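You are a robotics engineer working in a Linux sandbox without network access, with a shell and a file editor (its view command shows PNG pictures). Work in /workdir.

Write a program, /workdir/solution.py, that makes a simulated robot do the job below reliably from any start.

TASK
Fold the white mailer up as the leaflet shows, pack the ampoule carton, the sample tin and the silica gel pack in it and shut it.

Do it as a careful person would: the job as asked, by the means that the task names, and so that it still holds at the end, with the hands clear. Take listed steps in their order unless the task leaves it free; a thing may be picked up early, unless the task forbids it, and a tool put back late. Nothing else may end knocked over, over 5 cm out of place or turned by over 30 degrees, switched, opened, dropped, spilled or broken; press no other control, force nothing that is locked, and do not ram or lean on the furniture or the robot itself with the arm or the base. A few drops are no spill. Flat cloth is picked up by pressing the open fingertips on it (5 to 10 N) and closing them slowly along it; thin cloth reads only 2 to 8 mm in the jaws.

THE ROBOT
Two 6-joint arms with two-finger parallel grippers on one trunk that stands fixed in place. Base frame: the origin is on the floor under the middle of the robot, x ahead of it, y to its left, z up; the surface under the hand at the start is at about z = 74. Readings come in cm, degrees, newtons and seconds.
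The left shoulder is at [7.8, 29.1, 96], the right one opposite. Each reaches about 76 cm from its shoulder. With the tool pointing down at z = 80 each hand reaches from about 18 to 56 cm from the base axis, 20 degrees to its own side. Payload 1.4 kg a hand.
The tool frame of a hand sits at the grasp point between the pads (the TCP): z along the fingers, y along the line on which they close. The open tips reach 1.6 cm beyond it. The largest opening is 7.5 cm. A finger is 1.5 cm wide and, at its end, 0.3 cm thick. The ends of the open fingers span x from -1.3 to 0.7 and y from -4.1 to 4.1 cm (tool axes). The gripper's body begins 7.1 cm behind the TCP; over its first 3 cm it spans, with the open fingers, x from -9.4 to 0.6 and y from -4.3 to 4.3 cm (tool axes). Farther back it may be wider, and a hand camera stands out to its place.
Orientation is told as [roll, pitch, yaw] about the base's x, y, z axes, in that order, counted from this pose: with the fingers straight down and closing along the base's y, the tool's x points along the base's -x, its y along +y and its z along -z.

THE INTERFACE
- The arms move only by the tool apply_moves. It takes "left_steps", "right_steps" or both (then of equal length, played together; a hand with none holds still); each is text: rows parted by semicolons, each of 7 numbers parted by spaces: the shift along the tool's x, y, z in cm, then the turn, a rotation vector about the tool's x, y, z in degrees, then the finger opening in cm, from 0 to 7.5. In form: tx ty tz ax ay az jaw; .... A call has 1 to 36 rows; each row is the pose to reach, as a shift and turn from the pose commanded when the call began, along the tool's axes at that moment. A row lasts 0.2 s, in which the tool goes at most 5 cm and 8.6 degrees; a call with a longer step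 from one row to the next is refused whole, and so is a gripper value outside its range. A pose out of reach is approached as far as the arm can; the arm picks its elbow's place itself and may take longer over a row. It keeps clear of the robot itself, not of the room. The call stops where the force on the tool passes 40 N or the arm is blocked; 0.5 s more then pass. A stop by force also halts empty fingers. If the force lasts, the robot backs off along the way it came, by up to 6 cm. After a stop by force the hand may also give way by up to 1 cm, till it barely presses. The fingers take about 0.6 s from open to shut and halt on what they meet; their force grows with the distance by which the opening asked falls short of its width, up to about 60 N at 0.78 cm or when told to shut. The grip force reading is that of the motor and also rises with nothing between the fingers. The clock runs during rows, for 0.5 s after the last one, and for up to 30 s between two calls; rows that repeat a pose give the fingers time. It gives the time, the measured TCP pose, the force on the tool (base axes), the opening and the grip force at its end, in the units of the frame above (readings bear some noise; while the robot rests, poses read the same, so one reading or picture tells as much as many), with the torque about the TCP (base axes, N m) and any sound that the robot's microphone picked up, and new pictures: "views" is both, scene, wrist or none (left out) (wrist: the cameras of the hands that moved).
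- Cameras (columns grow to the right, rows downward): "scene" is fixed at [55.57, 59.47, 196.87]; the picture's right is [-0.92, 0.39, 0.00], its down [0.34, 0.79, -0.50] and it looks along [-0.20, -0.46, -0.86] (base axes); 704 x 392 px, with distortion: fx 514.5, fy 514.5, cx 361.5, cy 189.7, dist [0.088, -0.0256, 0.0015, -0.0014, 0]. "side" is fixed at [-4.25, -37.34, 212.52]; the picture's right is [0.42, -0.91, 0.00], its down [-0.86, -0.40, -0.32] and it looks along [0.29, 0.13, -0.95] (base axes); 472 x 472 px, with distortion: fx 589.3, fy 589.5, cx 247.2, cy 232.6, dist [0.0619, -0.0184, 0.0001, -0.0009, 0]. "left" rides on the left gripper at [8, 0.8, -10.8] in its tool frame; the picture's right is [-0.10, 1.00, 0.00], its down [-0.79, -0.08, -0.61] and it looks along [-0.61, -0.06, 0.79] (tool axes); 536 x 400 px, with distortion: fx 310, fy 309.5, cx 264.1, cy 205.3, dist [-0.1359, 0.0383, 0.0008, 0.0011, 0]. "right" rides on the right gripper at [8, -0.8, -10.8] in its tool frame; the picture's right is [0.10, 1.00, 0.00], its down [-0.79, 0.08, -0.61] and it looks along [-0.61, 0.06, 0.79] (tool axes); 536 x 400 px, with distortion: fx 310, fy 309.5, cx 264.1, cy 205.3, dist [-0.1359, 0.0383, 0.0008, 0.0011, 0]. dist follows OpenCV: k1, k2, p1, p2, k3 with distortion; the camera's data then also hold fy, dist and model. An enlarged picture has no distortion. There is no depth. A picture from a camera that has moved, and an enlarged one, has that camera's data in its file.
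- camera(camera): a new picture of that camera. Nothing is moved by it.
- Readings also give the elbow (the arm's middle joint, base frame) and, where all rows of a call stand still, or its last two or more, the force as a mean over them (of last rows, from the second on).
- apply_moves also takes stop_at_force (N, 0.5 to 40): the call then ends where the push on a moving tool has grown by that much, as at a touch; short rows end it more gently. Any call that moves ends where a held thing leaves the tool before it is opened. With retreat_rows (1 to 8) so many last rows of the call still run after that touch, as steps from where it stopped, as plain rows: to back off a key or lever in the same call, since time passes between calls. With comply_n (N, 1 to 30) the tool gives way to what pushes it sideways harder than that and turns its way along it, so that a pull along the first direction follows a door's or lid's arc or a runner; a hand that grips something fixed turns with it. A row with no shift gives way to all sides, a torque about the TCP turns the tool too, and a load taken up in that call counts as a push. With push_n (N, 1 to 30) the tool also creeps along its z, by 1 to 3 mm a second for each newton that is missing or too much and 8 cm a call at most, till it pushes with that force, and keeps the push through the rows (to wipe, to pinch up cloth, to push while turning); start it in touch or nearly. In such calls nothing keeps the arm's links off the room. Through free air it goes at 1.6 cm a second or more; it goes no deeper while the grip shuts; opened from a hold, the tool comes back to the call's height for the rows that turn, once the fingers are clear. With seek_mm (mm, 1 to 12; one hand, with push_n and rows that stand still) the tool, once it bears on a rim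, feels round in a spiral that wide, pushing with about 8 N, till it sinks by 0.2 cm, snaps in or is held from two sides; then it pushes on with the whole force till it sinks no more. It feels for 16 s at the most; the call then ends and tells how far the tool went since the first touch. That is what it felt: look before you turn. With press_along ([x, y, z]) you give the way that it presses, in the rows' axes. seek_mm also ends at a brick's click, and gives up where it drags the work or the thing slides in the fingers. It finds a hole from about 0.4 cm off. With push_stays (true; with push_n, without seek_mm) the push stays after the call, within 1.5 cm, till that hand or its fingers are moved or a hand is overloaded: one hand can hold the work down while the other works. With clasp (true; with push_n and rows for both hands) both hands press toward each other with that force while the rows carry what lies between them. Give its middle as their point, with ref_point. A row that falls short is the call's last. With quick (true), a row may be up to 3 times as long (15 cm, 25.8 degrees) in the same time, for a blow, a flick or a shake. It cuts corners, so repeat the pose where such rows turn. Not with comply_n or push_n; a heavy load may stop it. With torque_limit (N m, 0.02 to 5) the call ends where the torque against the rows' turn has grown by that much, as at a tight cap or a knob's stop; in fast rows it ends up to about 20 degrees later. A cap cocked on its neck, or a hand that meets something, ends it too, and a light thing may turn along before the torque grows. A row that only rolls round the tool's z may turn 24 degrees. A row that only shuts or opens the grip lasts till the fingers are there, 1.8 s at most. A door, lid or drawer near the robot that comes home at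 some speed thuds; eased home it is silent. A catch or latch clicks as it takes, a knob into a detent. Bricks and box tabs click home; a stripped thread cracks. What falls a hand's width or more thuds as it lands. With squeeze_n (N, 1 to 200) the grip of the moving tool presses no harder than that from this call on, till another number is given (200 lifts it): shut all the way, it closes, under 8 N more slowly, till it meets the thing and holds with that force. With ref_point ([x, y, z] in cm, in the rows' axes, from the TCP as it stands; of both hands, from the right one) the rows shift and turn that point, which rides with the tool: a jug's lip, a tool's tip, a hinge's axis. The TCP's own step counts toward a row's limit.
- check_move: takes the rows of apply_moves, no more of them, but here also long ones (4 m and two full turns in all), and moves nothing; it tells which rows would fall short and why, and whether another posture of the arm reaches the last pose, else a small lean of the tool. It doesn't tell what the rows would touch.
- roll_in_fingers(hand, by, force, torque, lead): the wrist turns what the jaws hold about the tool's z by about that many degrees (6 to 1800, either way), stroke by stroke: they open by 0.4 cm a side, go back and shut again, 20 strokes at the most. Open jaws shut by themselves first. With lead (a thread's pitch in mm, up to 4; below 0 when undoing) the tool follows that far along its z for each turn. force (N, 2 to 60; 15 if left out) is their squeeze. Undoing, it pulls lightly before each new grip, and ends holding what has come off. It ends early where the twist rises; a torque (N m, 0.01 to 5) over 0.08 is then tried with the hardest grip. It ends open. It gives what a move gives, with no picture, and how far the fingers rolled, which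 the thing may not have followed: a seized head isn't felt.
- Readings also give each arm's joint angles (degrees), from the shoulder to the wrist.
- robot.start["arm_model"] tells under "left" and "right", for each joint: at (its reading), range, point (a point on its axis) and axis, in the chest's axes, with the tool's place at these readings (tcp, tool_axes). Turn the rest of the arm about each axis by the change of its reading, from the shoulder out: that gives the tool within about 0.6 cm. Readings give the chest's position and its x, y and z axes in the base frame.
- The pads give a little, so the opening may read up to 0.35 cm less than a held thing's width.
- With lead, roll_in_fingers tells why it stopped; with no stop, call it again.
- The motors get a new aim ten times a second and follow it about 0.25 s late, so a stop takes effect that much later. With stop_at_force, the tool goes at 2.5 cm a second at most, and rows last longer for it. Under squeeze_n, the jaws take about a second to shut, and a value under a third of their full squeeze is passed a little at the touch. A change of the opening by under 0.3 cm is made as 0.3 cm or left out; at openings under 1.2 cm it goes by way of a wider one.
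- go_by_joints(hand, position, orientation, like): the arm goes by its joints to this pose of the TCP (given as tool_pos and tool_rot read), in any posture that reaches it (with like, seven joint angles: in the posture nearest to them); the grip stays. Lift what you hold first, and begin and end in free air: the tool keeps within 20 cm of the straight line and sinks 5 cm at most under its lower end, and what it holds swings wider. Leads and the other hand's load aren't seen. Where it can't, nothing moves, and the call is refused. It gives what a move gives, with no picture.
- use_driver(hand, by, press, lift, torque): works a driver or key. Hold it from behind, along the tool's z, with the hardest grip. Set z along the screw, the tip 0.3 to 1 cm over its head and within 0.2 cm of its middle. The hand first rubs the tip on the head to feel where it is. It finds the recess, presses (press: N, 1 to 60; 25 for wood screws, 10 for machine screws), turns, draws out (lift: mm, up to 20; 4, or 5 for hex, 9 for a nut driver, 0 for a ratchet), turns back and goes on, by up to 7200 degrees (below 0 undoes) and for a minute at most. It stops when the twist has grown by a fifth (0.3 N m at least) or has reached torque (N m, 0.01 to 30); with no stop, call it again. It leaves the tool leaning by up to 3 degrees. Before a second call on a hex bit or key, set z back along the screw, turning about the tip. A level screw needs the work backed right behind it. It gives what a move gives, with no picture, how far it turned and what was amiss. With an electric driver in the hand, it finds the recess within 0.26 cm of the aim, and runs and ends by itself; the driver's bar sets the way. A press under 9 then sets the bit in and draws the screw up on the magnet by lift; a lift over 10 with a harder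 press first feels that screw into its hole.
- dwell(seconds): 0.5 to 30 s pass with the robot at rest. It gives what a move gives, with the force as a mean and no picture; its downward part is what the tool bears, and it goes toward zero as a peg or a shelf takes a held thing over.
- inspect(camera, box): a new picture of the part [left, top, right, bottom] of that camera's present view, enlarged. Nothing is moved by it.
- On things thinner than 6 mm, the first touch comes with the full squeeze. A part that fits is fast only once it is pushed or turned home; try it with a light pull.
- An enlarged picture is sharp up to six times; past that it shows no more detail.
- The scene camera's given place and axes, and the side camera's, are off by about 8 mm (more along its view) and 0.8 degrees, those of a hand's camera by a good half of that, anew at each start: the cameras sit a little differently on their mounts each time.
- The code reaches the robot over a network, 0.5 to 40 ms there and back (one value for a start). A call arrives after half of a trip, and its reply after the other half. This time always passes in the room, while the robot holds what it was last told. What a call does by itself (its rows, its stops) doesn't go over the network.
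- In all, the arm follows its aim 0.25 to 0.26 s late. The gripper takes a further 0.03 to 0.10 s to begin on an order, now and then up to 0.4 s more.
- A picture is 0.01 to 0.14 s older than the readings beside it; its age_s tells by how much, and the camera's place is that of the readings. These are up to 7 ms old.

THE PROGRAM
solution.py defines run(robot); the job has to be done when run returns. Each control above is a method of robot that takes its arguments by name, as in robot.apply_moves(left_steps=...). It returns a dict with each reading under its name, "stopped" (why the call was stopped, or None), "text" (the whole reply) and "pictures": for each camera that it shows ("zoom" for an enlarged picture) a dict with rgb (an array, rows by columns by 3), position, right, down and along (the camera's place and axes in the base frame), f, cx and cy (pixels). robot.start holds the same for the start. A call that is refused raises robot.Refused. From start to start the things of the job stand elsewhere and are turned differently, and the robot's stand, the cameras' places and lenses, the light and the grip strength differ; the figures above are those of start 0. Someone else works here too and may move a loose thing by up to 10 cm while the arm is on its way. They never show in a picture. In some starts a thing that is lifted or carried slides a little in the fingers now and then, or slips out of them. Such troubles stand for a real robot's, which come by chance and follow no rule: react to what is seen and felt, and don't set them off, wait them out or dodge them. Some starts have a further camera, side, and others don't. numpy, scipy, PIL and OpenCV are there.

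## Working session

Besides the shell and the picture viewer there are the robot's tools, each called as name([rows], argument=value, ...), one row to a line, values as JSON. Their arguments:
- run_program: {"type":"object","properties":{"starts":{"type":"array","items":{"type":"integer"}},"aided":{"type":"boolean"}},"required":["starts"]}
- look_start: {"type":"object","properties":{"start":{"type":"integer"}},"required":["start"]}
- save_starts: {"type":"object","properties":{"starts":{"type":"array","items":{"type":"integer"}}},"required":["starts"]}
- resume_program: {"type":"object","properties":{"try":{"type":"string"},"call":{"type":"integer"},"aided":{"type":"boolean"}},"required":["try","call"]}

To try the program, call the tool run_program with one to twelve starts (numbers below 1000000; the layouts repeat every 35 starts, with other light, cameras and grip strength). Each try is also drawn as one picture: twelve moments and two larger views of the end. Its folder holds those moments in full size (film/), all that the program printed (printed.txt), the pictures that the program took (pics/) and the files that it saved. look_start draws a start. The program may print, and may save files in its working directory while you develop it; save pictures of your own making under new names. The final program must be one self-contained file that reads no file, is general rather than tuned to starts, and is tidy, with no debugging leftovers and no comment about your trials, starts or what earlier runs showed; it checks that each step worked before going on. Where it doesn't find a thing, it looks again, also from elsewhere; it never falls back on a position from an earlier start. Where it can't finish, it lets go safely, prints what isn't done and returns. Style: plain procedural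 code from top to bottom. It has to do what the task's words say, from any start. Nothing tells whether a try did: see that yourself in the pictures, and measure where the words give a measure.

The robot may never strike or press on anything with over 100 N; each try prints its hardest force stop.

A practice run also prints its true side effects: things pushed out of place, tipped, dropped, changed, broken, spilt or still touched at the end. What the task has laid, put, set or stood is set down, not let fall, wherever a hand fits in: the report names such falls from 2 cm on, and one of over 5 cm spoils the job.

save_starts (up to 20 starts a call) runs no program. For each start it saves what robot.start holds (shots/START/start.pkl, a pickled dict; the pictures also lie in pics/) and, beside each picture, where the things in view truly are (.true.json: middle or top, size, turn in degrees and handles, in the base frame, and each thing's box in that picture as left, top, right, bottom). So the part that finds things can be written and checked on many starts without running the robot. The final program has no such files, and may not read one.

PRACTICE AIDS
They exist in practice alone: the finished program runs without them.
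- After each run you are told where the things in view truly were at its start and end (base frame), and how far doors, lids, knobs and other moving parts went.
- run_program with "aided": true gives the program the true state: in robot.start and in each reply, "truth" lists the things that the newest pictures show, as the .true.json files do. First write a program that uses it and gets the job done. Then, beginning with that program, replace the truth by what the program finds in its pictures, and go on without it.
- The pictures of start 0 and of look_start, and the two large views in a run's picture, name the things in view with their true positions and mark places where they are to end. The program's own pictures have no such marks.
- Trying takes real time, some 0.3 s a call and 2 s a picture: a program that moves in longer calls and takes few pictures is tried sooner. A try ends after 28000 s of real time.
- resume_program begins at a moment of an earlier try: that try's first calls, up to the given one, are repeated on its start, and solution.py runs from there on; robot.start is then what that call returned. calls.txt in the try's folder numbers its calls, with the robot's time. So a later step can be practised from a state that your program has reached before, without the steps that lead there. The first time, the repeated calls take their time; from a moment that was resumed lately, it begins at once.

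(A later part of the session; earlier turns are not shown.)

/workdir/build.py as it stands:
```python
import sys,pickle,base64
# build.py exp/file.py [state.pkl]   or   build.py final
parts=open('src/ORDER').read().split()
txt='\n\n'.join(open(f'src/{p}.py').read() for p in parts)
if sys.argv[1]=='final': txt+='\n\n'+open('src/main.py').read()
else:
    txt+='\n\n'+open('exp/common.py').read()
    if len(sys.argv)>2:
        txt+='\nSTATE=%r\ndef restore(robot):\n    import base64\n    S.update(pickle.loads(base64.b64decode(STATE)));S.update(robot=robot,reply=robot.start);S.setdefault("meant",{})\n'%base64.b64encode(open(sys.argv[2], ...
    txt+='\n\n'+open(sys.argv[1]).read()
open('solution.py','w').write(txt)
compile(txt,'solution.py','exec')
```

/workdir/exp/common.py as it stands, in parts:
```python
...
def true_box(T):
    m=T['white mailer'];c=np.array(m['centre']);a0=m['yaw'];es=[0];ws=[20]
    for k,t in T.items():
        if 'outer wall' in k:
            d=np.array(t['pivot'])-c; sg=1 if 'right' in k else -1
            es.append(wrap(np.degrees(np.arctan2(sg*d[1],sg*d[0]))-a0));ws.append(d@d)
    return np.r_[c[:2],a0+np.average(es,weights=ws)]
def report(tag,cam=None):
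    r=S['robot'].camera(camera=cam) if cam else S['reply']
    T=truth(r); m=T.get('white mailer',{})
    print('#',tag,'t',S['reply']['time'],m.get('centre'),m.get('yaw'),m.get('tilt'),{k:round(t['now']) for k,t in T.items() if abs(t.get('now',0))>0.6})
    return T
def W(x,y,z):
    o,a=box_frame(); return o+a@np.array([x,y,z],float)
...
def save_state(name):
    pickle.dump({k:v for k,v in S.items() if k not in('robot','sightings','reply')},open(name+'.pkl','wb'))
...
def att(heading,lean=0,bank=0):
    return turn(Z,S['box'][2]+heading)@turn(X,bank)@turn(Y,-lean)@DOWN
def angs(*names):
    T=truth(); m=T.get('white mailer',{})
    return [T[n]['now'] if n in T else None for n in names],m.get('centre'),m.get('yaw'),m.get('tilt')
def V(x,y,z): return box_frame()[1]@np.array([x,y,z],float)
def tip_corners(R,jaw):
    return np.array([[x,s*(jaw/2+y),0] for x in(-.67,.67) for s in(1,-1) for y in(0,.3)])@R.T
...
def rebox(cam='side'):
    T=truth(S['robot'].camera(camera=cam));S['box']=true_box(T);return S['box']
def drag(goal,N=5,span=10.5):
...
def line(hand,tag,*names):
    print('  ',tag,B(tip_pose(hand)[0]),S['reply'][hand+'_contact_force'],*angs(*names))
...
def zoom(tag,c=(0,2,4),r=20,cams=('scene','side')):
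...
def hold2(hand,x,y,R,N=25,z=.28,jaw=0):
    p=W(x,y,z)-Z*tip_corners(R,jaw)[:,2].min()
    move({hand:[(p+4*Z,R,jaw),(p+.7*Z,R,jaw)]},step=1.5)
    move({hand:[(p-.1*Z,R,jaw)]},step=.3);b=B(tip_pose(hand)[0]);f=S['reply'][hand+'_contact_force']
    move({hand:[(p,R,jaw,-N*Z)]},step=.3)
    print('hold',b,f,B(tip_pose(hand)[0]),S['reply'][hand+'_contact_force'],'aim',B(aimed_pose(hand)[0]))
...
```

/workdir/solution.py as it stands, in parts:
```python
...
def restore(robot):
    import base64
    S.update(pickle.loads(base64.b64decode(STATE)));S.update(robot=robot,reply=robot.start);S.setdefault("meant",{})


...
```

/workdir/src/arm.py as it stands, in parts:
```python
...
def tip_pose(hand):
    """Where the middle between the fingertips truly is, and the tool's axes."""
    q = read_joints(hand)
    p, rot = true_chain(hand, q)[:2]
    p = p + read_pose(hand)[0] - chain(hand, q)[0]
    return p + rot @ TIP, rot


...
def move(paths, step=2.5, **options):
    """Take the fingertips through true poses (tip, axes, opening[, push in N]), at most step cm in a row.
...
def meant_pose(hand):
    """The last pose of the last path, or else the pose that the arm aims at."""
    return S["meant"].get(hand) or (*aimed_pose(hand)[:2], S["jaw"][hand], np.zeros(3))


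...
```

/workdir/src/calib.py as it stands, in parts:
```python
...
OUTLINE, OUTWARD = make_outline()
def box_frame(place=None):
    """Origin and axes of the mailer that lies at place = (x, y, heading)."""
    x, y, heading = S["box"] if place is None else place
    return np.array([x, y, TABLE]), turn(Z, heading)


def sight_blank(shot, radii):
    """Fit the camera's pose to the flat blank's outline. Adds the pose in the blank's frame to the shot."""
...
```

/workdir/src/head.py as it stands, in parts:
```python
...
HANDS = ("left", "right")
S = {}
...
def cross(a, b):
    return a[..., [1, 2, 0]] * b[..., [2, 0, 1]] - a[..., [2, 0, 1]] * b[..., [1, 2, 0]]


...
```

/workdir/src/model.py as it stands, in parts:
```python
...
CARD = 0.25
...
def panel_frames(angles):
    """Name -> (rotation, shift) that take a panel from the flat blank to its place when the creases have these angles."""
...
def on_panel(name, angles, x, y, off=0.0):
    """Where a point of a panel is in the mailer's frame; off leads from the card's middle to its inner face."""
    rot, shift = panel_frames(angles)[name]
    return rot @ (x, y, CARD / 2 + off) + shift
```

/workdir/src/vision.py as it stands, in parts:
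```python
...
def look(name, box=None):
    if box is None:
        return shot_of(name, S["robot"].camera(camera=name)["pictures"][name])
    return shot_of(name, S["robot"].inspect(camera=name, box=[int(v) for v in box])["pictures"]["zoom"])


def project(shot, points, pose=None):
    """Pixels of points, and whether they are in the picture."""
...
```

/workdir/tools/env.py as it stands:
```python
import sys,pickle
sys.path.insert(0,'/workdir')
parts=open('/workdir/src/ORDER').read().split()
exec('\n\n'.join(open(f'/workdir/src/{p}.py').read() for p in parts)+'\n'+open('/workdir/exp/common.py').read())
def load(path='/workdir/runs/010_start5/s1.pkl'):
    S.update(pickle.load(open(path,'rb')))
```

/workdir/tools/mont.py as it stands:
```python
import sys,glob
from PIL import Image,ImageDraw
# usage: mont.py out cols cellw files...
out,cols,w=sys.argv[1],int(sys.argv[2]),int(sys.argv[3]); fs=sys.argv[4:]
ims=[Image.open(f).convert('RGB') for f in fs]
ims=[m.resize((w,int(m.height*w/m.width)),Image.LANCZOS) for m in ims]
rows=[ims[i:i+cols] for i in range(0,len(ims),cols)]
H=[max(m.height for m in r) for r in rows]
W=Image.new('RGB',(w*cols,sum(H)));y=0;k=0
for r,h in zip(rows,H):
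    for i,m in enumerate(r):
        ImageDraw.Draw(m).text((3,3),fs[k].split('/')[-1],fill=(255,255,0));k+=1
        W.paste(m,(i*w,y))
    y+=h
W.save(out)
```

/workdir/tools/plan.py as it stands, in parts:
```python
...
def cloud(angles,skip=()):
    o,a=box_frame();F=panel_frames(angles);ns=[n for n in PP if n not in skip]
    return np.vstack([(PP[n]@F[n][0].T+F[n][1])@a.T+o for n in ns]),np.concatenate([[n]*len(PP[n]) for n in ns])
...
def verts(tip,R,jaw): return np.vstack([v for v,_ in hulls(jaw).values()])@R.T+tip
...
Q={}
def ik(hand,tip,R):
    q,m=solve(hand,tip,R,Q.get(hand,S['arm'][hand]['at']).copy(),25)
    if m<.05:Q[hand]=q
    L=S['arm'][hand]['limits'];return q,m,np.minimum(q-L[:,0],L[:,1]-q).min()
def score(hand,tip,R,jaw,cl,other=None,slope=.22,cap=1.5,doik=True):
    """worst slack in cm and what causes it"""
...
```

resume_program(try="runs/024_start5", call=56, aided=true)

```text
start 5: the program ran to its end; ended at 115 s after 28 calls; force stops 0; side effects: sp box is still touched; picture: runs/031_start5/film.png
truly, at the start (base frame, cm): white mailer middle [35.9, -1.4, 74.1], turned -77.0 degrees; ampoule carton middle [27.2, 26.9, 74.8], turned 8.0 degrees; white mailer inside top [36.3, -1.3, 74.3], turned -77.0 degrees; sample tin middle [35.2, 38.1, 74.8], turned -43.0 degrees; silica gel pack middle [27.6, -31.3, 74.8], turned 17.0 degrees; white mailer left inner wall middle [31.5, 17.9, 74.1], turned to 0.0 degrees (shut 90.0, open 0.0); white mailer left wall top middle [32.3, 14.4, 74.1], turned to 0.0 degrees (shut 90.0, open 0.0); white mailer front wall middle [27.0, -3.4, 74.1], turned to 0.0 degrees (shut 90.0, open 0.0); white mailer left back ear middle [42.1, 12.0, 74.1], turned to 0.0 degrees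 (shut 90.0, open 0.0); white mailer right front ear middle [29.7, -14.7, 74.1], turned to -0.0 degrees (shut 90.0, open 0.0); white mailer left outer wall middle [33.1, 10.9, 74.1], turned to -0.0 degrees (shut 90.0, open 0.0); white mailer left front ear middle [24.5, 8.0, 74.1], turned to -0.0 degrees (shut 90.0, open 0.0); white mailer right outer wall middle [38.7, -13.6, 74.1], turned to -0.0 degrees (shut 90.0, open 0.0); white mailer left lid wing middle [51.3, 13.0, 74.1], turned to 0.0 degrees (shut 90.0, open 0.0); white mailer right wall top middle [39.5, -17.1, 74.1], turned to 0.0 degrees (shut 90.0, open 0.0); white mailer back wall middle [44.8, 0.7, 74.1], turned to -0.0 degrees (shut 90.0, open 0.0)
truly, at the end (base frame, cm): white mailer middle [38.9, -0.1, 74.1], turned -84.0 degrees; ampoule carton middle [27.2, 26.9, 74.8], turned 8.0 degrees; white mailer inside top [39.3, -0.1, 74.3], turned -84.0 degrees; sample tin middle [35.2, 38.1, 74.8], turned -43.0 degrees; silica gel pack middle [27.6, -31.3, 74.8], turned 17.0 degrees; white mailer back wall middle [48.0, 0.8, 74.2], turned to 0.1 degrees (shut 90.0, open 0.0); white mailer front wall middle [29.8, -1.0, 74.2], turned to -0.0 degrees (shut 90.0, open 0.0); white mailer left back ear middle [46.7, 12.4, 74.2], turned to 0.0 degrees (shut 90.0, open 0.0); white mailer right front ear middle [31.1, -12.6, 74.2], turned to 0.0 degrees (shut 90.0, open 0.0); white mailer left outer wall middle [37.6, 12.4, 74.2], turned to 0.2 degrees (shut 90.0, open 0.0); white mailer left wall top middle [37.2, 16.0, 74.2], turned to 0.0 degrees (shut 90.0, open 0.0); white mailer lid middle [56.9, 1.7, 74.2], turned to -0.1 degrees (shut 90.0, open 0.0); white mailer right outer wall middle [40.1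, -12.6, 74.2], turned to 0.2 degrees (shut 90.0, open 0.0); white mailer right back ear middle [49.0, -10.8, 74.2], turned to 0.1 degrees (shut 90.0, open 0.0); white mailer left front ear middle [28.7, 10.6, 74.2], turned to 0.0 degrees (shut 90.0, open 0.0); white mailer left lid wing middle [55.9, 12.3, 74.2], turned to 0.1 degrees (shut 90.0, open 0.0)
truly, parts that move: white mailer left inner wall turns from 90 (shut) to 0 (open) degrees: 0 at the start, 0 to 0 on the way, -0 at the end; white mailer left wall top turns from 90 (shut) to 0 (open) degrees: 0 at the start, 0 to 0.1 on the way, 0 at the end; white mailer front wall turns from 90 (shut) to 0 (open) degrees: 0 at the start, 0 to 0.3 on the way, -0 at the end; white mailer left back ear turns from 90 (shut) to 0 (open) degrees: 0 at the start, 0 to 0 on the way, 0 at the end; white mailer right front ear turns from 90 (shut) to 0 (open) degrees: -0 at the start, -0 to -0 on the way, 0 at the end; white mailer left outer wall turns from 90 (shut) to 0 (open) degrees: -0 at the start, -0 to 0.2 on the way, 0.2 at the end; white mailer left front ear turns from 90 (shut) to 0 (open) degrees: -0 at the start, -0 to -0 on the way, 0 at the end; white mailer right outer wall turns from 90 (shut) to 0 (open) degrees: -0 at the start, -0 to 0.2 on the way, 0.2 at the end
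hold [-1.06  4.    0.79] [-0.1, -0.1, 0.8] [-1.17  3.85  0.3 ] [2.4, -1.0, 18.8] aim [-3.29  4.27 -1.82]
lift down -0.54 -0.07 [-0.5, 1.0, 3.4] end [0.0, -0.8, -1.7] [0.1] [38.5, 0.0, 74.1] -86.0
lift down -0.44 -0.06 [-0.7, 0.0, 2.6] end [-0.1, -0.2, -1.6] [0.3] [38.5, 0.0, 74.1] -86.0
lift down -0.29 -0.05 [0.5, 0.2, 3.2] end [-0.6, 0.3, -1.9] [-0.0] [38.7, -0.1, 74.1] -85.0
lift down -0.32 -0.07 [-0.6, -0.8, 4.2] end [-0.6, 0.1, -1.6] [-0.0] [38.9, -0.1, 74.1] -84.0
```

```bash
cd /workdir
cat > tmp/p1.py <<'E'
exec(open('/workdir/tools/plan.py').read())
S['box']=np.array([41,0,-90.])
face=np.array([[x,0,-d] for d in np.arange(0,6.8,.3) for x in np.linspace(-.67-.9*d,.67,8)])
def wedge(hand,wall,th,a,jaw,x,y):
    R=att(*a);f=1 if R[2,1]<0 else -1
    P=W(*on_panel(wall,{wall:th},x,y,-CARD/2));tip=P-R[:,1]*f*jaw/2
    rot,sh=panel_frames({wall:th})[wall];o,A=box_frame()
    loc=(((face@R.T+P)-o)@A-sh)@rot;X_=np.abs(loc[:,0])-9;Y_=np.abs(loc[:,1]);zz=loc[:,2]
    lift=np.max(zz[(X_<0)&(Y_<12.4)],initial=0)
    r=np.hypot(X_,zz-lift);m=(X_>.3)&(Y_>6.15)&(Y_<np.interp(r,[3.05,5.55],[12,10.6]))&(r<5.55)
    ear=np.degrees(np.arctan2(zz[m]-lift,X_[m])).max()
    side='R' if x>0 else 'L'
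    sc=score(hand,tip,R,jaw,cloud({wall:th},skip=(wall,wall+' ear '+side)))
    q,mi,mg=ik(hand,tip,R)
    return 'ear %.0f lift %.1f %.1f(%s) ik %.1f %.0f minx %.0f'%(ear,lift,*sc,mi,mg,verts(tip,R,jaw)[:,0].min())
def turned(a,axis,deg):
    return a
for a in ((90,0,60),(70,0,60),(55,0,60),(270,0,-60),(250,0,-60),(225,0,-60),(200,0,-55)):
    Q.clear();print(a,[wedge('right','front',th,a,4,8.3,-11.3) for th in(3,30)])
for a in ((90,0,-60),(70,0,-60),(110,0,-60)):
    Q.clear();print(a,[wedge('left','back',th,a,4,-8.3,10.8) for th in(3,30,45)])
print(S['arm']['right']['limits'])
E
python3 tmp/p1.py
```

```text
(90, 0, 60) ['ear 44 lift 0.4 -0.4(g-1:wall R) ik 0.0 31 minx 19', 'ear 57 lift 0.9 1.8(g-1:wall R) ik 0.0 31 minx 19']
(70, 0, 60) ['ear 29 lift 0.4 -2.4(shelf) ik 0.0 20 minx 15', 'ear 38 lift 0.5 -1.7(shelf) ik 0.0 20 minx 15']
(55, 0, 60) ['ear 24 lift 0.6 -4.2(shelf) ik 0.5 1 minx 13', 'ear 32 lift 0.3 -3.6(shelf) ik 0.0 10 minx 13']
(270, 0, -60) ['ear 41 lift 0.3 -99.0(ik) ik 32.5 1 minx 20', 'ear 37 lift 0.6 -98.2(ik) ik 32.2 1 minx 21']
(250, 0, -60) ['ear 31 lift 0.4 -17.2(ik) ik 5.2 1 minx 13', 'ear 27 lift 0.4 -3.2(shelf) ik 0.0 4 minx 14']
(225, 0, -60) ['ear 20 lift 0.5 -31.6(ik) ik 10.0 1 minx 6', 'ear 13 lift 0.3 -14.3(ik) ik 4.3 1 minx 6']Traceback (most recent call last):
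  File "/workdir/tmp/p1.py", line 19, in <module>
    Q.clear();print(a,[wedge('right','front',th,a,4,8.3,-11.3) for th in(3,30)])
                       ~~~~~^^^^^^^^^^^^^^^^^^^^^^^^^^^^^^^^^^
  File "/workdir/tmp/p1.py", line 11, in wedge
    ear=np.degrees(np.arctan2(zz[m]-lift,X_[m])).max()
    return umr_maximum(a, axis, None, out, keepdims, initial, where)
ValueError: zero-size array to reduction operation maximum which has no identity
```

```bash
cd /workdir; sed -i 's/\.max()$/.max(initial=0)/; s/^for a in ((90,0,60).*/for a in ():/' tmp/p1.py; cat >> tmp/p1.py <<'E'
for a,jaw,y in (((90,0,-66),5,10.8),((100,0,-66),5,10.8),((90,0,-50),3,10.8),((90,10,-62),5,10.3),((90,20,-62),5,10.3)):
    Q.clear();print(a,[wedge('left','back',th,a,jaw,-8.3,y) for th in(3,30,45,60)])
E
python3 tmp/p1.py
```

```text
(90, 0, -60) ['ear 41 lift 0.3 -1.2(f1:wing L) ik 0.0 29 minx 41', 'ear 37 lift 0.6 -1.6(g1:wing L) ik 0.0 29 minx 40', 'ear 32 lift 0.7 -1.6(body:wing L) ik 0.0 29 minx 39']
(70, 0, -60) ['ear 29 lift 0.5 -11.6(ik) ik 3.4 1 minx 44', 'ear 27 lift 0.4 -9.9(ik) ik 3.4 11 minx 43', 'ear 14 lift 0.5 -8.9(ik) ik 2.5 1 minx 43']
(110, 0, -60) ['ear 41 lift 0.5 -0.0(g1:wall L) ik 0.0 38 minx 37', 'ear 44 lift 0.8 -0.3(f1:wing L) ik 0.0 38 minx 36', 'ear 43 lift 1.0 -0.7(g-1:wing L) ik 0.0 38 minx 35']
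[[-148.  173.]
 [ -88.  118.]
 [   2.  175.]
 [ -88.   88.]
 [   2.  178.]
 [-118.  118.]]
(90, 0, -66) ['ear 32 lift 0.3 -1.6(g1:wing L) ik 0.0 23 minx 41', 'ear 28 lift 0.5 -0.9(g1:wing L) ik 0.0 23 minx 40', 'ear 24 lift 0.6 -1.3(g-1:wing L) ik 0.0 23 minx 39', 'ear 17 lift 0.7 -2.6(g-1:wing L) ik 0.0 23 minx 38']
(100, 0, -66) ['ear 25 lift 0.4 -0.4(table) ik 0.0 27 minx 38', 'ear 26 lift 0.7 -0.4(g1:wing L) ik 0.0 27 minx 38', 'ear 24 lift 0.8 -0.9(g-1:wing L) ik 0.0 27 minx 37', 'ear 21 lift 0.9 -2.5(g-1:wing L) ik 0.0 27 minx 36']
(90, 0, -50) ['ear 41 lift 0.6 -0.3(g1:wing L) ik 0.0 39 minx 41', 'ear 37 lift 0.8 -3.0(g1:wing L) ik 0.0 39 minx 40', 'ear 31 lift 0.9 -2.1(body:wing L) ik 0.0 39 minx 39', 'ear 23 lift 0.9 -3.1(body:wing L) ik 0.0 39 minx 38']
(90, 10, -62) ['ear 29 lift 0.4 -0.1(table) ik 0.0 31 minx 38', 'ear 30 lift 0.7 -0.9(f1:wing L) ik 0.0 31 minx 37', 'ear 28 lift 0.8 -0.4(g-1:wing L) ik 0.0 31 minx 37', 'ear 25 lift 0.9 -2.2(g-1:wing L) ik 0.0 31 minx 36']
(90, 20, -62) ['ear 35 lift 0.4 -0.3(table) ik 0.0 38 minx 36', 'ear 44 lift 0.7 0.7(f1:wing L) ik 0.0 38 minx 35', 'ear 44 lift 0.9 0.2(g1:wing L) ik 0.0 38 minx 34', 'ear 42 lift 1.0 -1.1(g-1:wing L) ik 0.0 38 minx 34']
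```

```bash
cd /workdir; cat >> exp/common.py <<'E'
def squeeze_lift(hand,e,n,r,R,jaw=4,over=4,gap=.4,counter=6,names=(),angles=(8,14,22,32,45),slow=.9,verbose=True):
    other=HANDS[hand=='left'];hp,hR,hj,hF=meant_pose(other)
    C=tip_corners(R,jaw);low=C[C[:,2]<C[:,2].min()+.3];off=-Z*C[:,2].min()-n*(low@n).max()
    p=W(*e,0)+off
    move({hand:[(p-gap*n+3*Z,R,jaw),(p-gap*n+.8*Z,R,jaw)]})
    move({hand:[(p-gap*n-.25*Z,R,jaw)]},step=.3)
    d=tip_pose(hand)[0]-p;z0=d[2];print('down %.2f %.2f'%(n@d,z0),S['reply'][hand+'_contact_force']);p=p+z0*Z
    def show(tag):
        if verbose:
            d=tip_pose(hand)[0]-p;print('  ',tag,'%.2f %.2f'%(n@d,d[2]),S['reply'][hand+'_contact_force'],S['reply'][other+'_contact_force'],angs(*names))
    move({hand:[(p-gap*n-.05*Z,R,jaw),(p+over*n+.02*over*Z,R,jaw)],other:[(hp,hR,hj,hF),(hp,hR,hj,hF-counter*n)]},step=.4);report('at edge','side');show(0)
    move({hand:[(p+over*n+(.02*over+slow)*Z,R,jaw)]},step=.12);show('slow')
    def at(a):
        a=np.radians(a);return (p+(r*(1-np.cos(a))+over*np.cos(a)*np.interp(a,[.3,.8],[1,.4]))*n+(r*np.sin(a)+.25)*Z,R,jaw)
    for a in angles:
        move({hand:[at(a)],other:[(hp,hR,hj,hF-counter*n*np.interp(a,[17,45],[1,.4]))]},step=.4);show(a)
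    move({other:[(hp,hR,hj,hF)]})
    return p
E
cat > exp/f1.py <<'E'
def run(robot):
    restore(robot)
    move({'right':[(W(14,-10,8),att(135,0,0),5)]})
    hold2('left',2,4.3,att(0,35,-22),N=22)
    N=('front wall',)
    rebox()
    squeeze_lift('right',(3,-12.42),V(0,1,0),6.5,att(175,-3,-14),jaw=4,names=N,over=4,gap=.35)
E
python3 build.py exp/f1.py runs/024_start5/s1.pkl
```

```text
(no output)
```

resume_program(try="runs/024_start5", call=56, aided=true)

```text
start 5: the program ran to its end; ended at 103 s after 16 calls; force stops 0; side effects: sp box is still touched; picture: runs/032_start5/film.png
truly, at the start (base frame, cm): white mailer middle [35.9, -1.4, 74.1], turned -77.0 degrees; ampoule carton middle [27.2, 26.9, 74.8], turned 8.0 degrees; white mailer inside top [36.3, -1.3, 74.3], turned -77.0 degrees; sample tin middle [35.2, 38.1, 74.8], turned -43.0 degrees; silica gel pack middle [27.6, -31.3, 74.8], turned 17.0 degrees; white mailer left inner wall middle [31.5, 17.9, 74.1], turned to 0.0 degrees (shut 90.0, open 0.0); white mailer left wall top middle [32.3, 14.4, 74.1], turned to 0.0 degrees (shut 90.0, open 0.0); white mailer front wall middle [27.0, -3.4, 74.1], turned to 0.0 degrees (shut 90.0, open 0.0); white mailer left back ear middle [42.1, 12.0, 74.1], turned to 0.0 degrees (shut 90.0, open 0.0); white mailer right front ear middle [29.7, -14.7, 74.1], turned to -0.0 degrees (shut 90.0, open 0.0); white mailer left outer wall middle [33.1, 10.9, 74.1], turned to -0.0 degrees (shut 90.0, open 0.0); white mailer left front ear middle [24.5, 8.0, 74.1], turned to -0.0 degrees (shut 90.0, open 0.0); white mailer right outer wall middle [38.7, -13.6, 74.1], turned to -0.0 degrees (shut 90.0, open 0.0); white mailer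 left lid wing middle [51.3, 13.0, 74.1], turned to 0.0 degrees (shut 90.0, open 0.0); white mailer right wall top middle [39.5, -17.1, 74.1], turned to 0.0 degrees (shut 90.0, open 0.0); white mailer back wall middle [44.8, 0.7, 74.1], turned to -0.0 degrees (shut 90.0, open 0.0)
truly, at the end (base frame, cm): white mailer middle [38.5, 0.0, 74.1], turned -86.0 degrees; ampoule carton middle [27.2, 26.9, 74.8], turned 8.0 degrees; white mailer inside top [38.9, 0.0, 74.3], turned -86.0 degrees; sample tin middle [35.2, 38.1, 74.8], turned -43.0 degrees; silica gel pack middle [27.6, -31.3, 74.8], turned 17.0 degrees; white mailer back wall middle [47.6, 0.6, 74.1], turned to 0.0 degrees (shut 90.0, open 0.0); white mailer front wall middle [29.4, -0.7, 74.1], turned to -0.0 degrees (shut 90.0, open 0.0); white mailer right front ear middle [30.3, -12.2, 74.2], turned to 0.0 degrees (shut 90.0, open 0.0); white mailer right back ear middle [48.3, -11.0, 74.2], turned to 0.1 degrees (shut 90.0, open 0.0); white mailer left back ear middle [46.7, 12.2, 74.2], turned to 0.0 degrees (shut 90.0, open 0.0); white mailer right outer wall middle [39.3, -12.6, 74.2], turned to 0.0 degrees (shut 90.0, open 0.0); white mailer left outer wall middle [37.6, 12.5, 74.2], turned to 0.1 degrees (shut 90.0, open 0.0); white mailer lid middle [56.6, 1.2, 74.2], turned to 0.0 degrees (shut 90.0, open 0.0); white mailer left front ear middle [28.7, 11.0, 74.2], turned to 0.0 degrees (shut 90.0, open 0.0); white mailer right wall top middle [39.6, -16.2, 74.2], turned to 0.0 degrees (shut 90.0, open 0.0); white mailer left wall top middle [37.4, 16.1, 74.2], turned to 0.1 degrees (shut 90.0, open 0.0)
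truly, parts that move: white mailer left inner wall turns from 90 (shut) to 0 (open) degrees: 0 at the start, 0 to 0 on the way, -0 at the end; white mailer left wall top turns from 90 (shut) to 0 (open) degrees: 0 at the start, 0 to 0.1 on the way, 0.1 at the end; white mailer front wall turns from 90 (shut) to 0 (open) degrees: 0 at the start, 0 to 9.6 on the way, -0 at the end; white mailer left back ear turns from 90 (shut) to 0 (open) degrees: 0 at the start, 0 to 0 on the way, 0 at the end; white mailer right front ear turns from 90 (shut) to 0 (open) degrees: -0 at the start, -0 to -0 on the way, 0 at the end; white mailer left outer wall turns from 90 (shut) to 0 (open) degrees: -0 at the start, -0 to 0.1 on the way, 0.1 at the end; white mailer left front ear turns from 90 (shut) to 0 (open) degrees: -0 at the start, -0 to -0 on the way, 0 at the end; white mailer right outer wall turns from 90 (shut) to 0 (open) degrees: -0 at the start, -0 to -0 on the way, 0 at the end
hold [1.94 4.26 0.83] [-0.6, -0.3, 0.9] [1.73 4.19 0.27] [3.1, -0.8, 19.7] aim [-0.38  4.51 -1.98]
down -0.45 -0.05 [-1.9, -0.7, 5.1]
# at edge t 94.9 [38.5, 0.0, 74.1] -86.0 0 {}
   0 0.78 -0.32 [-11.1, 0.4, 2.7] [6.2, 1.0, 19.7] ([-0.0], [38.5, 0.0, 74.1], -86.0, 0)
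   slow 0.82 0.17 [-8.9, 1.3, -1.2] [6.4, 0.4, 18.8] ([3.4], [38.5, 0.0, 74.1], -86.0, 0)
   8 0.80 0.28 [-8.2, 0.9, -1.9] [6.7, 1.6, 17.5] ([4.4], [38.5, 0.0, 74.1], -86.0, 0)
   14 0.90 0.85 [-10.1, 1.2, -3.6] [6.1, 0.9, 19.1] ([9.6], [38.5, 0.0, 74.1], -86.0, 0)
   22 3.51 2.50 [1.1, 2.3, -0.8] [3.9, 1.5, 19.8] ([-0.0], [38.5, 0.0, 74.1], -86.0, 0)
   32 3.26 3.41 [0.6, 0.9, -1.1] [4.2, 2.6, 20.8] ([-0.0], [38.5, 0.0, 74.1], -86.0, 0)
   45 3.02 4.72 [1.7, 1.7, -1.3] [2.8, 0.8, 20.0] ([-0.0], [38.5, 0.0, 74.1], -86.0, 0)
```

```bash
cd /workdir; grep -l "^under\|# under" runs/*/printed.txt; for f in $(grep -l "# under" runs/*/printed.txt | tail -1); do cat $f; done
```

```text
runs/020_start5/printed.txt
hold [-2.57  0.23  0.37] [-4.2, 4.7, 15.2]
z0 0.08 [-2.4, 1.1, 1.4]
# at edge t 42.9 [36.3, -1.9, 74.1] -77.0 0 {}
   0 0.19 -0.26 [4.4, -8.5, 3.0]
   12 0.27 1.21 [1.1, -8.7, -1.2] ([2.3, 3.7, 3.6], [36.3, -1.9, 74.1], -77.0, 0)
   45 2.74 5.40 [1.3, -4.3, 0.2] ([-0.0, 36.5, 17.6], [36.3, -1.9, 74.1], -77.0, 0)
# free t 48.0 [36.3, -1.9, 74.1] -77.0 0 {'right inner wall': 2, 'right wall top': 12}
# under t 51.3 [36.3, -1.9, 74.1] -77.0 0 {'right inner wall': 2, 'right wall top': 9}
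20 [21.2  -0.09  3.4 ] [2.8, -3.2, 0.0] ([1.8, 28.8, 12.1], [36.3, -1.9, 74.1], -77.0, 0)
40 [18.64 -0.05  6.44] [2.4, -2.8, -0.7] ([16.3, 35.6, 15.0], [36.3, -1.9, 74.1], -77.0, 0)
60 [15.44 -0.02  8.34] [-0.2, -0.8, 0.6] ([40.5, 34.3, 13.5], [36.3, -1.9, 74.1], -77.0, 0)
10 [21.2   0.03  2.1 ] [-1.7, 0.0, 1.6] ([16.6, 16.1, 4.7], [36.3, -1.9, 74.1], -77.0, 0)
# free t 59.3 [36.3, -1.9, 74.1] -77.0 0 {'right inner wall': 5, 'right wall top': 16, 'right outer wall': 17}
60 [13.12 -0.07  4.3 ] [2.5, -2.8, -1.2] ([57.2, 15.2, 4.2], [36.3, -1.9, 74.1], -77.0, 0)
90 [10.46 -0.05  5.04] [1.2, -1.0, -0.9] ([87.1, 15.2, 4.1], [36.3, -1.9, 74.1], -77.0, 0)
# 90 t 64.9 [36.3, -1.9, 74.1] -77.0 0 {'right wall top': 15, 'right outer wall': 87, 'right inner wall': 4}
30 [16.19  0.03  3.59] [-2.0, -0.4, 0.7] ([41.1, 15.2, 4.1], [36.3, -1.9, 74.1], -77.0, 0)
# free t 68.3 [36.3, -1.9, 74.1] -77.0 0 {'right wall top': 15, 'right inner wall': 4, 'right outer wall': 41}
# later t 68.3 [36.3, -2.0, 74.1] -77.0 0 {'right wall top': 15, 'right inner wall': 4, 'right outer wall': 41}
120 [ 7.63 -0.04  4.8 ] [1.0, -1.0, 0.3] ([118.8, 15.6, 4.3], [36.3, -2.0, 74.1], -77.0, 0)
# 120 t 93.5 [36.3, -2.0, 74.1] -77.0 0 {'right wall top': 16, 'right outer wall': 119, 'right inner wall': 4}
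45 [14.52 -0.01  4.37] [0.0, 0.5, 1.0] ([58.9, 15.6, 4.3], [36.3, -2.0, 74.1], -77.0, 0)
# free t 97.5 [36.3, -2.0, 74.1] -77.0 0 {'right wall top': 16, 'right inner wall': 4, 'right outer wall': 59}
140 [ 6.02 -0.01  3.84] [-1.2, -1.2, 1.7] ([138.0, 15.6, 4.3], [36.4, -2.0, 74.1], -77.0, 0)
# 140 t 102.3 [36.4, -2.0, 74.1] -77.0 0 {'right wall top': 16, 'right outer wall': 138, 'right inner wall': 4}
60 [12.51  0.05  4.72] [-2.1, 0.3, 1.0] ([70.3, 15.6, 4.3], [36.4, -2.0, 74.1], -77.0, 0)
# free t 106.5 [36.4, -2.0, 74.1] -77.0 0 {'right wall top': 16, 'right outer wall': 70, 'right inner wall': 4}
# later t 106.5 [36.4, -2.0, 74.1] -77.0 0 {'right wall top': 16, 'right outer wall': 70, 'right inner wall': 4}
```

```bash
cd /workdir; cat > exp/f1.py <<'E'
def probe(hand,e,n,R,jaw,over,tag):
    C=tip_corners(R,jaw);low=C[C[:,2]<C[:,2].min()+.3];off=-Z*C[:,2].min()-n*(low@n).max()
    p=W(*e,0)+off
    move({hand:[(p-.5*n+3*Z,R,jaw),(p-.5*n+.8*Z,R,jaw)]})
    move({hand:[(p-.5*n-.1*Z,R,jaw)]},step=.3)
    for o in over:
        move({hand:[(p+o*n-.05*Z,R,jaw)]},step=.3);d=tip_pose(hand)[0]-p;print(tag,o,'%.2f %.2f'%(n@d,d[2]),S['reply'][hand+'_contact_force'])
    sh=look(hand);u=project(sh,W(*e,0))[0]
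    z=look(hand,[u[0]-50,u[1]-50,u[0]+50,u[1]+40]);im=z['rgb'].copy()
    for q in [*(tip_pose(hand)[0]+tip_corners(tip_pose(hand)[1],jaw))]:cv2.circle(im,tuple(project(z,q)[0].astype(int)),2,(255,0,0),-1)
    for t in(-2,-1,0,1,2):cv2.circle(im,tuple(project(z,W(*e,.25)+t*cross(n,Z))[0].astype(int)),2,(0,0,255),-1)
    cv2.imwrite('z_%s.png'%tag,im[...,::-1])
    move({hand:[(p-.5*n,R,jaw),(p-.5*n+3*Z,R,jaw)]},step=1)
def run(robot):
    restore(robot)
    move({'right':[(W(14,-10,8),att(135,0,0),5)]})
    hold2('left',0,4.3,att(0,35,-22),N=22)
    rebox()
    probe('right',(3,-12.42),V(0,1,0),att(175,-3,-10),4,(.3,1,1.7,2.4),'f3')
    probe('right',(7.5,-12.42),V(0,1,0),att(175,-3,-10),4,(.3,1,1.7,2.4),'f7')
    move({'right':[(W(14,-10,5),att(90,0,10),3)]})
    probe('right',(14.55,-8.6),V(-1,0,0),att(90,0,10),3,(.3,1,1.7),'ear')
E
python3 build.py exp/f1.py runs/024_start5/s1.pkl
```

```text
(no output)
```

resume_program(try="runs/024_start5", call=56, aided=true)

```text
start 5: the program ran to its end; ended at 118 s after 32 calls; force stops 0; side effects: sp box is still touched; picture: runs/033_start5/film.png
truly, at the start (base frame, cm): white mailer middle [35.9, -1.4, 74.1], turned -77.0 degrees; ampoule carton middle [27.2, 26.9, 74.8], turned 8.0 degrees; white mailer inside top [36.3, -1.3, 74.3], turned -77.0 degrees; sample tin middle [35.2, 38.1, 74.8], turned -43.0 degrees; silica gel pack middle [27.6, -31.3, 74.8], turned 17.0 degrees; white mailer left inner wall middle [31.5, 17.9, 74.1], turned to 0.0 degrees (shut 90.0, open 0.0); white mailer left wall top middle [32.3, 14.4, 74.1], turned to 0.0 degrees (shut 90.0, open 0.0); white mailer front wall middle [27.0, -3.4, 74.1], turned to 0.0 degrees (shut 90.0, open 0.0); white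 mailer left back ear middle [42.1, 12.0, 74.1], turned to 0.0 degrees (shut 90.0, open 0.0); white mailer right front ear middle [29.7, -14.7, 74.1], turned to -0.0 degrees (shut 90.0, open 0.0); white mailer left outer wall middle [33.1, 10.9, 74.1], turned to -0.0 degrees (shut 90.0, open 0.0); white mailer left front ear middle [24.5, 8.0, 74.1], turned to -0.0 degrees (shut 90.0, open 0.0); white mailer right outer wall middle [38.7, -13.6, 74.1], turned to -0.0 degrees (shut 90.0, open 0.0); white mailer left lid wing middle [51.3, 13.0, 74.1], turned to 0.0 degrees (shut 90.0, open 0.0); white mailer right wall top middle [39.5, -17.1, 74.1], turned to 0.0 degrees (shut 90.0, open 0.0); white mailer back wall middle [44.8, 0.7, 74.1], turned to -0.0 degrees (shut 90.0, open 0.0)
truly, at the end (base frame, cm): white mailer middle [38.5, 0.0, 74.1], turned -86.0 degrees; ampoule carton middle [27.2, 26.9, 74.8], turned 8.0 degrees; white mailer inside top [38.9, 0.0, 74.3], turned -86.0 degrees; sample tin middle [35.2, 38.1, 74.8], turned -43.0 degrees; silica gel pack middle [27.6, -31.3, 74.8], turned 17.0 degrees; white mailer right front ear middle [30.2, -12.2, 74.2], turned to -0.0 degrees (shut 90.0, open 0.0); white mailer back wall middle [47.6, 0.6, 74.2], turned to 0.0 degrees (shut 90.0, open 0.0); white mailer right outer wall middle [39.3, -12.6, 74.2], turned to 0.0 degrees (shut 90.0, open 0.0); white mailer right wall top middle [39.5, -16.2, 74.2], turned to 0.0 degrees (shut 90.0, open 0.0); white mailer left back ear middle [46.7, 12.2, 74.2], turned to 0.0 degrees (shut 90.0, open 0.0); white mailer left outer wall middle [37.7, 12.6, 74.2], turned to 0.2 degrees (shut 90.0, open 0.0); white mailer right inner wall middle [39.8, -19.7, 74.2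], turned to 0.0 degrees (shut 90.0, open 0.0); white mailer front wall middle [29.4, -0.6, 74.2], turned to -0.0 degrees (shut 90.0, open 0.0); white mailer lid middle [56.6, 1.2, 74.2], turned to 0.0 degrees (shut 90.0, open 0.0); white mailer right back ear middle [48.2, -11.0, 74.2], turned to 0.0 degrees (shut 90.0, open 0.0); white mailer left wall top middle [37.4, 16.2, 74.2], turned to 0.0 degrees (shut 90.0, open 0.0)
truly, parts that move: white mailer left inner wall turns from 90 (shut) to 0 (open) degrees: 0 at the start, 0 to 0 on the way, -0 at the end; white mailer left wall top turns from 90 (shut) to 0 (open) degrees: 0 at the start, 0 to 0.1 on the way, 0 at the end; white mailer front wall turns from 90 (shut) to 0 (open) degrees: 0 at the start, 0 to 0.1 on the way, -0 at the end; white mailer left back ear turns from 90 (shut) to 0 (open) degrees: 0 at the start, 0 to 0 on the way, 0 at the end; white mailer right front ear turns from 90 (shut) to 0 (open) degrees: -0 at the start, -0.1 to -0 on the way, -0 at the end; white mailer left outer wall turns from 90 (shut) to 0 (open) degrees: -0 at the start, -0 to 0.2 on the way, 0.2 at the end; white mailer left front ear turns from 90 (shut) to 0 (open) degrees: -0 at the start, -0 to -0 on the way, 0 at the end; white mailer right outer wall turns from 90 (shut) to 0 (open) degrees: -0 at the start, -0 to -0 on the way, 0 at the end
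hold [-0.05  4.3   0.78] [-0.6, 0.0, 0.8] [-0.23  4.19  0.27] [1.4, -0.6, 19.1] aim [-2.32  4.54 -1.88]
f3 0.3 0.04 -0.04 [-1.2, -1.0, 1.1]
f3 1 0.49 -0.05 [-2.2, -0.5, 0.2]
f3 1.7 0.58 -0.13 [-4.8, -0.8, 2.1]
f3 2.4 0.66 -0.20 [-6.6, -0.2, 0.9]
f7 0.3 0.21 -0.03 [-1.4, -1.3, 0.0]
f7 1 0.49 -0.11 [-2.7, -0.6, 1.4]
f7 1.7 0.57 -0.18 [-5.6, -0.1, 1.5]
f7 2.4 0.68 -0.25 [-7.1, 0.7, 2.3]
ear 0.3 -0.38 0.09 [-0.1, -3.5, 6.1]
ear 1 -0.36 0.00 [0.2, -7.4, 9.2]
ear 1.7 -0.30 -0.05 [1.5, -8.0, 11.8]
```

```bash
cd /workdir; d=$(ls -d runs/* | tail -1); python3 tools/mont.py tmp/m.png 3 480 $d/z_*.png
```

```text
(no output)
```

View /workdir/tmp/m.png

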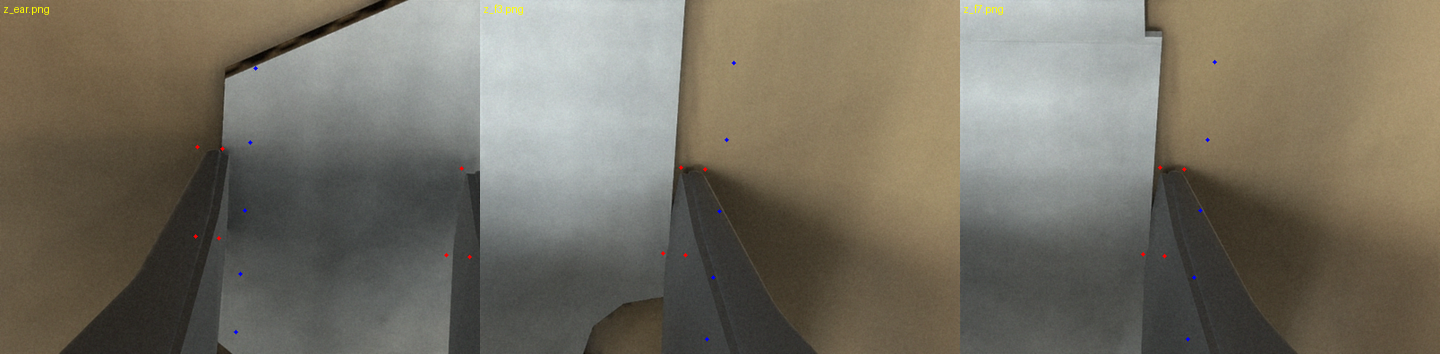

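```bash
cd /workdir; head -8 runs/024_start5/printed.txt
```

```text
drag want [  4.1   1.4 -33. ] got [  2.3    1.   -16.06] tips [3.98 1.41] -26.661365630727445 [[-3.5, 2.6, 5.0], [2.1, -1.7, 4.5]]
drag want [ 1.8   0.4  23.07] got [1.2  0.3  9.87] tips [1.94 0.26] 17.020709534191894 [[2.5, 0.9, 3.8], [-0.8, 0.3, 3.5]]
drag want [-1.9  0.1 -6.8] got [-0.5  0.  -1.6] tips [-0.85  0.06] -3.4250883599257946 [[2.3, -0.2, 8.6], [4.8, 0.6, 5.8]]
drag want [-1.4  0.1 -5.2] got [-0.2   0.   -0.95] tips [-0.66  0.11] -2.8538420692689073 [[2.1, -0.7, 4.8], [3.2, 0.3, 3.1]]
drag want [-1.2   0.1  -4.25] got [-0.2  0.1 -0.8] tips [-0.38  0.1 ] -1.3982405019989272 [[0.7, -0.7, 3.4], [3.3, 0.0, 3.3]]
[ 38.5    0.   -86.55]
```

```bash
cd /workdir; head -3 runs/010_start5/printed.txt; python3 - <<'E'
import re
s=open('/workdir/exp/common.py').read()
s=s.replace("S['box']=true_box(T);return S['box']","S['box']=true_box(T)+S.get('boxoff',0);return S['box']")
s+='''
def see_box(hand):
    from scipy.optimize import least_squares
    sh=look(hand)
    if not sight_blank(sh,[30,20,12,8,5,3,3]): print('no sight');return
    u,ins=project(sh,OUTLINE,sh['sighted']);P=OUTLINE[ins]
    f=lambda b:(project(sh,P@box_frame(b)[1].T+box_frame(b)[0])[0]-u[ins]).ravel()
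    r=least_squares(f,S['box']);print('seen',hand,r.x,'rms',np.sqrt(np.mean(r.fun**2)));return r.x
def stroke(hand,poses,tag,*names,step=.6):
    move({hand:poses},step=step);line(hand,tag,*names)
'''
open('/workdir/exp/common.py','w').write(s)
E
cat > exp/f2.py <<'E'
def run(robot):
    restore(robot)
    move({'right':[(W(12,-10,8),att(135,0,0),5)],'left':[(W(-8,0,8),att(20,10,0),0)]})
    b=rebox().copy();S['boxoff']=np.mean([see_box(h) for h in HANDS],0)-b;print(S['boxoff']);rebox()
    hold2('left',-4,-2,att(0,35,-10),N=22)
    N=('front wall','right front ear')
    rebox()
    move({'right':[(W(14,-9,5),att(90,0,14),3)]})
    squeeze_lift('right',(14.55,-8.2),V(-1,0,0),5.55,att(90,0,14),jaw=3,names=N,over=2.2,gap=.35,counter=4,angles=(14,22,32,42))
    p,R,j,_=meant_pose('right');move({'right':[(p+V(3,0,0),R,j),(p+V(3,0,3),R,j)]},step=1);report('free','side')
    save_state('s2');zoom('a')
E
python3 build.py exp/f2.py runs/024_start5/s1.pkl
```

```text
the left hand cannot reach [38.  -3.2 84. ]
the left hand cannot reach [37.9 -2.3 81. ]
the right hand cannot reach [38.   0.4 84. ]
```

resume_program(try="runs/024_start5", call=56, aided=true)

```text
start 5: the program ran to its end; ended at 103 s after 26 calls; force stops 0; side effects: sp box is still touched; picture: runs/034_start5/film.png
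truly, at the start (base frame, cm): white mailer middle [35.9, -1.4, 74.1], turned -77.0 degrees; ampoule carton middle [27.2, 26.9, 74.8], turned 8.0 degrees; white mailer inside top [36.3, -1.3, 74.3], turned -77.0 degrees; sample tin middle [35.2, 38.1, 74.8], turned -43.0 degrees; silica gel pack middle [27.6, -31.3, 74.8], turned 17.0 degrees; white mailer left inner wall middle [31.5, 17.9, 74.1], turned to 0.0 degrees (shut 90.0, open 0.0); white mailer left wall top middle [32.3, 14.4, 74.1], turned to 0.0 degrees (shut 90.0, open 0.0); white mailer front wall middle [27.0, -3.4, 74.1], turned to 0.0 degrees (shut 90.0, open 0.0); white mailer left back ear middle [42.1, 12.0, 74.1], turned to 0.0 degrees (shut 90.0, open 0.0); white mailer right front ear middle [29.7, -14.7, 74.1], turned to -0.0 degrees (shut 90.0, open 0.0); white mailer left outer wall middle [33.1, 10.9, 74.1], turned to -0.0 degrees (shut 90.0, open 0.0); white mailer left front ear middle [24.5, 8.0, 74.1], turned to -0.0 degrees (shut 90.0, open 0.0); white mailer right outer wall middle [38.7, -13.6, 74.1], turned to -0.0 degrees (shut 90.0, open 0.0); white mailer left lid wing middle [51.3, 13.0, 74.1], turned to 0.0 degrees (shut 90.0, open 0.0); white mailer right wall top middle [39.5, -17.1, 74.1], turned to 0.0 degrees (shut 90.0, open 0.0); white mailer back wall middle [44.8, 0.7, 74.1], turned to -0.0 degrees (shut 90.0, open 0.0)
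truly, at the end (base frame, cm): white mailer middle [38.4, 0.0, 74.1], turned -87.0 degrees; ampoule carton middle [27.2, 26.9, 74.8], turned 8.0 degrees; white mailer inside top [38.8, 0.0, 74.3], turned -87.0 degrees; sample tin middle [35.2, 38.1, 74.8], turned -43.0 degrees; silica gel pack middle [27.6, -31.3, 74.8], turned 17.0 degrees; white mailer left outer wall middle [37.7, 12.6, 74.1], turned to 0.0 degrees (shut 90.0, open 0.0); white mailer right front ear middle [30.1, -12.1, 74.6], turned to 9.0 degrees (shut 90.0, open 0.0); white mailer front wall middle [29.3, -0.5, 74.1], turned to 0.0 degrees (shut 90.0, open 0.0); white mailer left front ear middle [28.7, 11.1, 74.2], turned to 0.0 degrees (shut 90.0, open 0.0); white mailer left wall top middle [37.5, 16.2, 74.2], turned to 0.1 degrees (shut 90.0, open 0.0); white mailer right outer wall middle [39.1, -12.6, 74.2], turned to 0.0 degrees (shut 90.0, open 0.0); white mailer right wall top middle [39.3, -16.2, 74.2], turned to 0.0 degrees (shut 90.0, open 0.0); white mailer back wall middle [47.6, 0.5, 74.1], turned to 0.0 degrees (shut 90.0, open 0.0); white mailer left back ear middle [46.7, 12.1, 74.2], turned to 0.0 degrees (shut 90.0, open 0.0); white mailer right inner wall middle [39.5, -19.7, 74.2], turned to 0.0 degrees (shut 90.0, open 0.0); white mailer left inner wall middle [37.3, 19.7, 74.2], turned to -0.0 degrees (shut 90.0, open 0.0)
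truly, parts that move: white mailer left inner wall turns from 90 (shut) to 0 (open) degrees: 0 at the start, 0 to 0 on the way, -0 at the end; white mailer left wall top turns from 90 (shut) to 0 (open) degrees: 0 at the start, 0 to 0.1 on the way, 0.1 at the end; white mailer front wall turns from 90 (shut) to 0 (open) degrees: 0 at the start, 0 to 0 on the way, 0 at the end; white mailer left back ear turns from 90 (shut) to 0 (open) degrees: 0 at the start, 0 to 0 on the way, 0 at the end; white mailer right front ear turns from 90 (shut) to 0 (open) degrees: -0 at the start, -0 to 30.1 on the way, 9 at the end; white mailer left outer wall turns from 90 (shut) to 0 (open) degrees: -0 at the start, -0 to -0 on the way, 0 at the end; white mailer left front ear turns from 90 (shut) to 0 (open) degrees: -0 at the start, -0 to -0 on the way, 0 at the end; white mailer right outer wall turns from 90 (shut) to 0 (open) degrees: -0 at the start, -0 to -0 on the way, 0 at the end
seen left [ 38.79  -0.68 -86.63] rms 0.12225741289725023
seen right [ 38.7   -0.43 -86.1 ] rms 0.31486048760107305
[ 0.24 -0.55  0.19]
hold [-4.05 -2.01  0.66] [-0.3, -0.6, 1.2] [-4.34 -2.17  0.28] [-0.9, 0.9, 17.8] aim [-6.59 -2.85 -1.2 ]
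down -0.50 -0.12 [-0.6, -1.8, 5.0]
# at edge t 94.2 [38.5, 0.0, 74.1] -86.0 0 {}
   0 0.32 -0.10 [-0.2, -8.2, 7.3] [0.3, 1.5, 16.5] ([0.0, -0.0], [38.5, 0.0, 74.1], -86.0, 0)
   slow 0.36 0.38 [0.9, -4.8, -0.9] [0.1, 3.2, 16.9] ([0.0, 4.5], [38.4, 0.0, 74.1], -87.0, 0)
   14 0.49 0.94 [1.6, -6.1, -0.8] [0.5, 3.5, 18.1] ([0.0, 10.4], [38.4, 0.0, 74.1], -87.0, 0)
   22 0.62 1.83 [-0.1, -5.0, -0.8] [0.4, 2.1, 18.3] ([0.0, 19.7], [38.4, 0.0, 74.1], -87.0, 0)
   32 1.00 2.79 [0.0, -1.8, 0.1] [-0.1, 1.3, 17.1] ([0.0, 30.1], [38.4, 0.0, 74.1], -87.0, 0)
   42 1.87 3.72 [0.8, 0.3, -0.6] [1.8, 1.7, 19.2] ([0.0, 9.0], [38.4, 0.0, 74.1], -87.0, 0)
# free t 102.9 [38.4, 0.0, 74.1] -87.0 0 {'right front ear': 9}
```

```bash
cd /workdir; sed -i 's/over\*np.cos(a)\*np.interp(a,\[.3,.8\],\[1,.4\])/over*np.cos(a)/' exp/common.py; cat > exp/f2.py <<'E'
def run(robot):
    restore(robot)
    move({'right':[(W(12,-10,8),att(135,0,0),5)]})
    S['boxoff']=np.array([.24,-.55,.19]);rebox()
    hold2('left',-2,2,att(0,35,-20),N=22)
    N=('front wall','right front ear')
    rebox()
    move({'right':[(W(14,-9,5),att(90,0,14),3)]})
    squeeze_lift('right',(14.55,-8.2),V(-1,0,0),5.55,att(90,0,14),jaw=3,names=N,over=2.2,gap=.35,counter=3,angles=(22,32,44))
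    p,R,j,_=meant_pose('right');move({'right':[(p+V(3,0,0),R,j),(p+V(3,0,3),R,j)]},step=1);report('free','side')
    save_state('s2');print('calls so far',S['reply']['time'])
    rebox()
    R=att(175,0,-30);jaw=3
    move({'right':[(W(12,-13,6),R,jaw)]})
    squeeze_lift('right',(11.7,-12.1),V(0,1,0),6.2,R,jaw=jaw,names=N,over=2.5,gap=.35,counter=4,angles=(14,22,32,44))
    zoom('a',(10,-10,2),8)
    p,R,j,_=meant_pose('right');move({'right':[(p+V(0,-5,-1),R,j),(p+V(0,-5,3),R,j)]},step=1);report('free','side')
E
python3 build.py exp/f2.py runs/024_start5/s1.pkl
```

```text
(no output)
```

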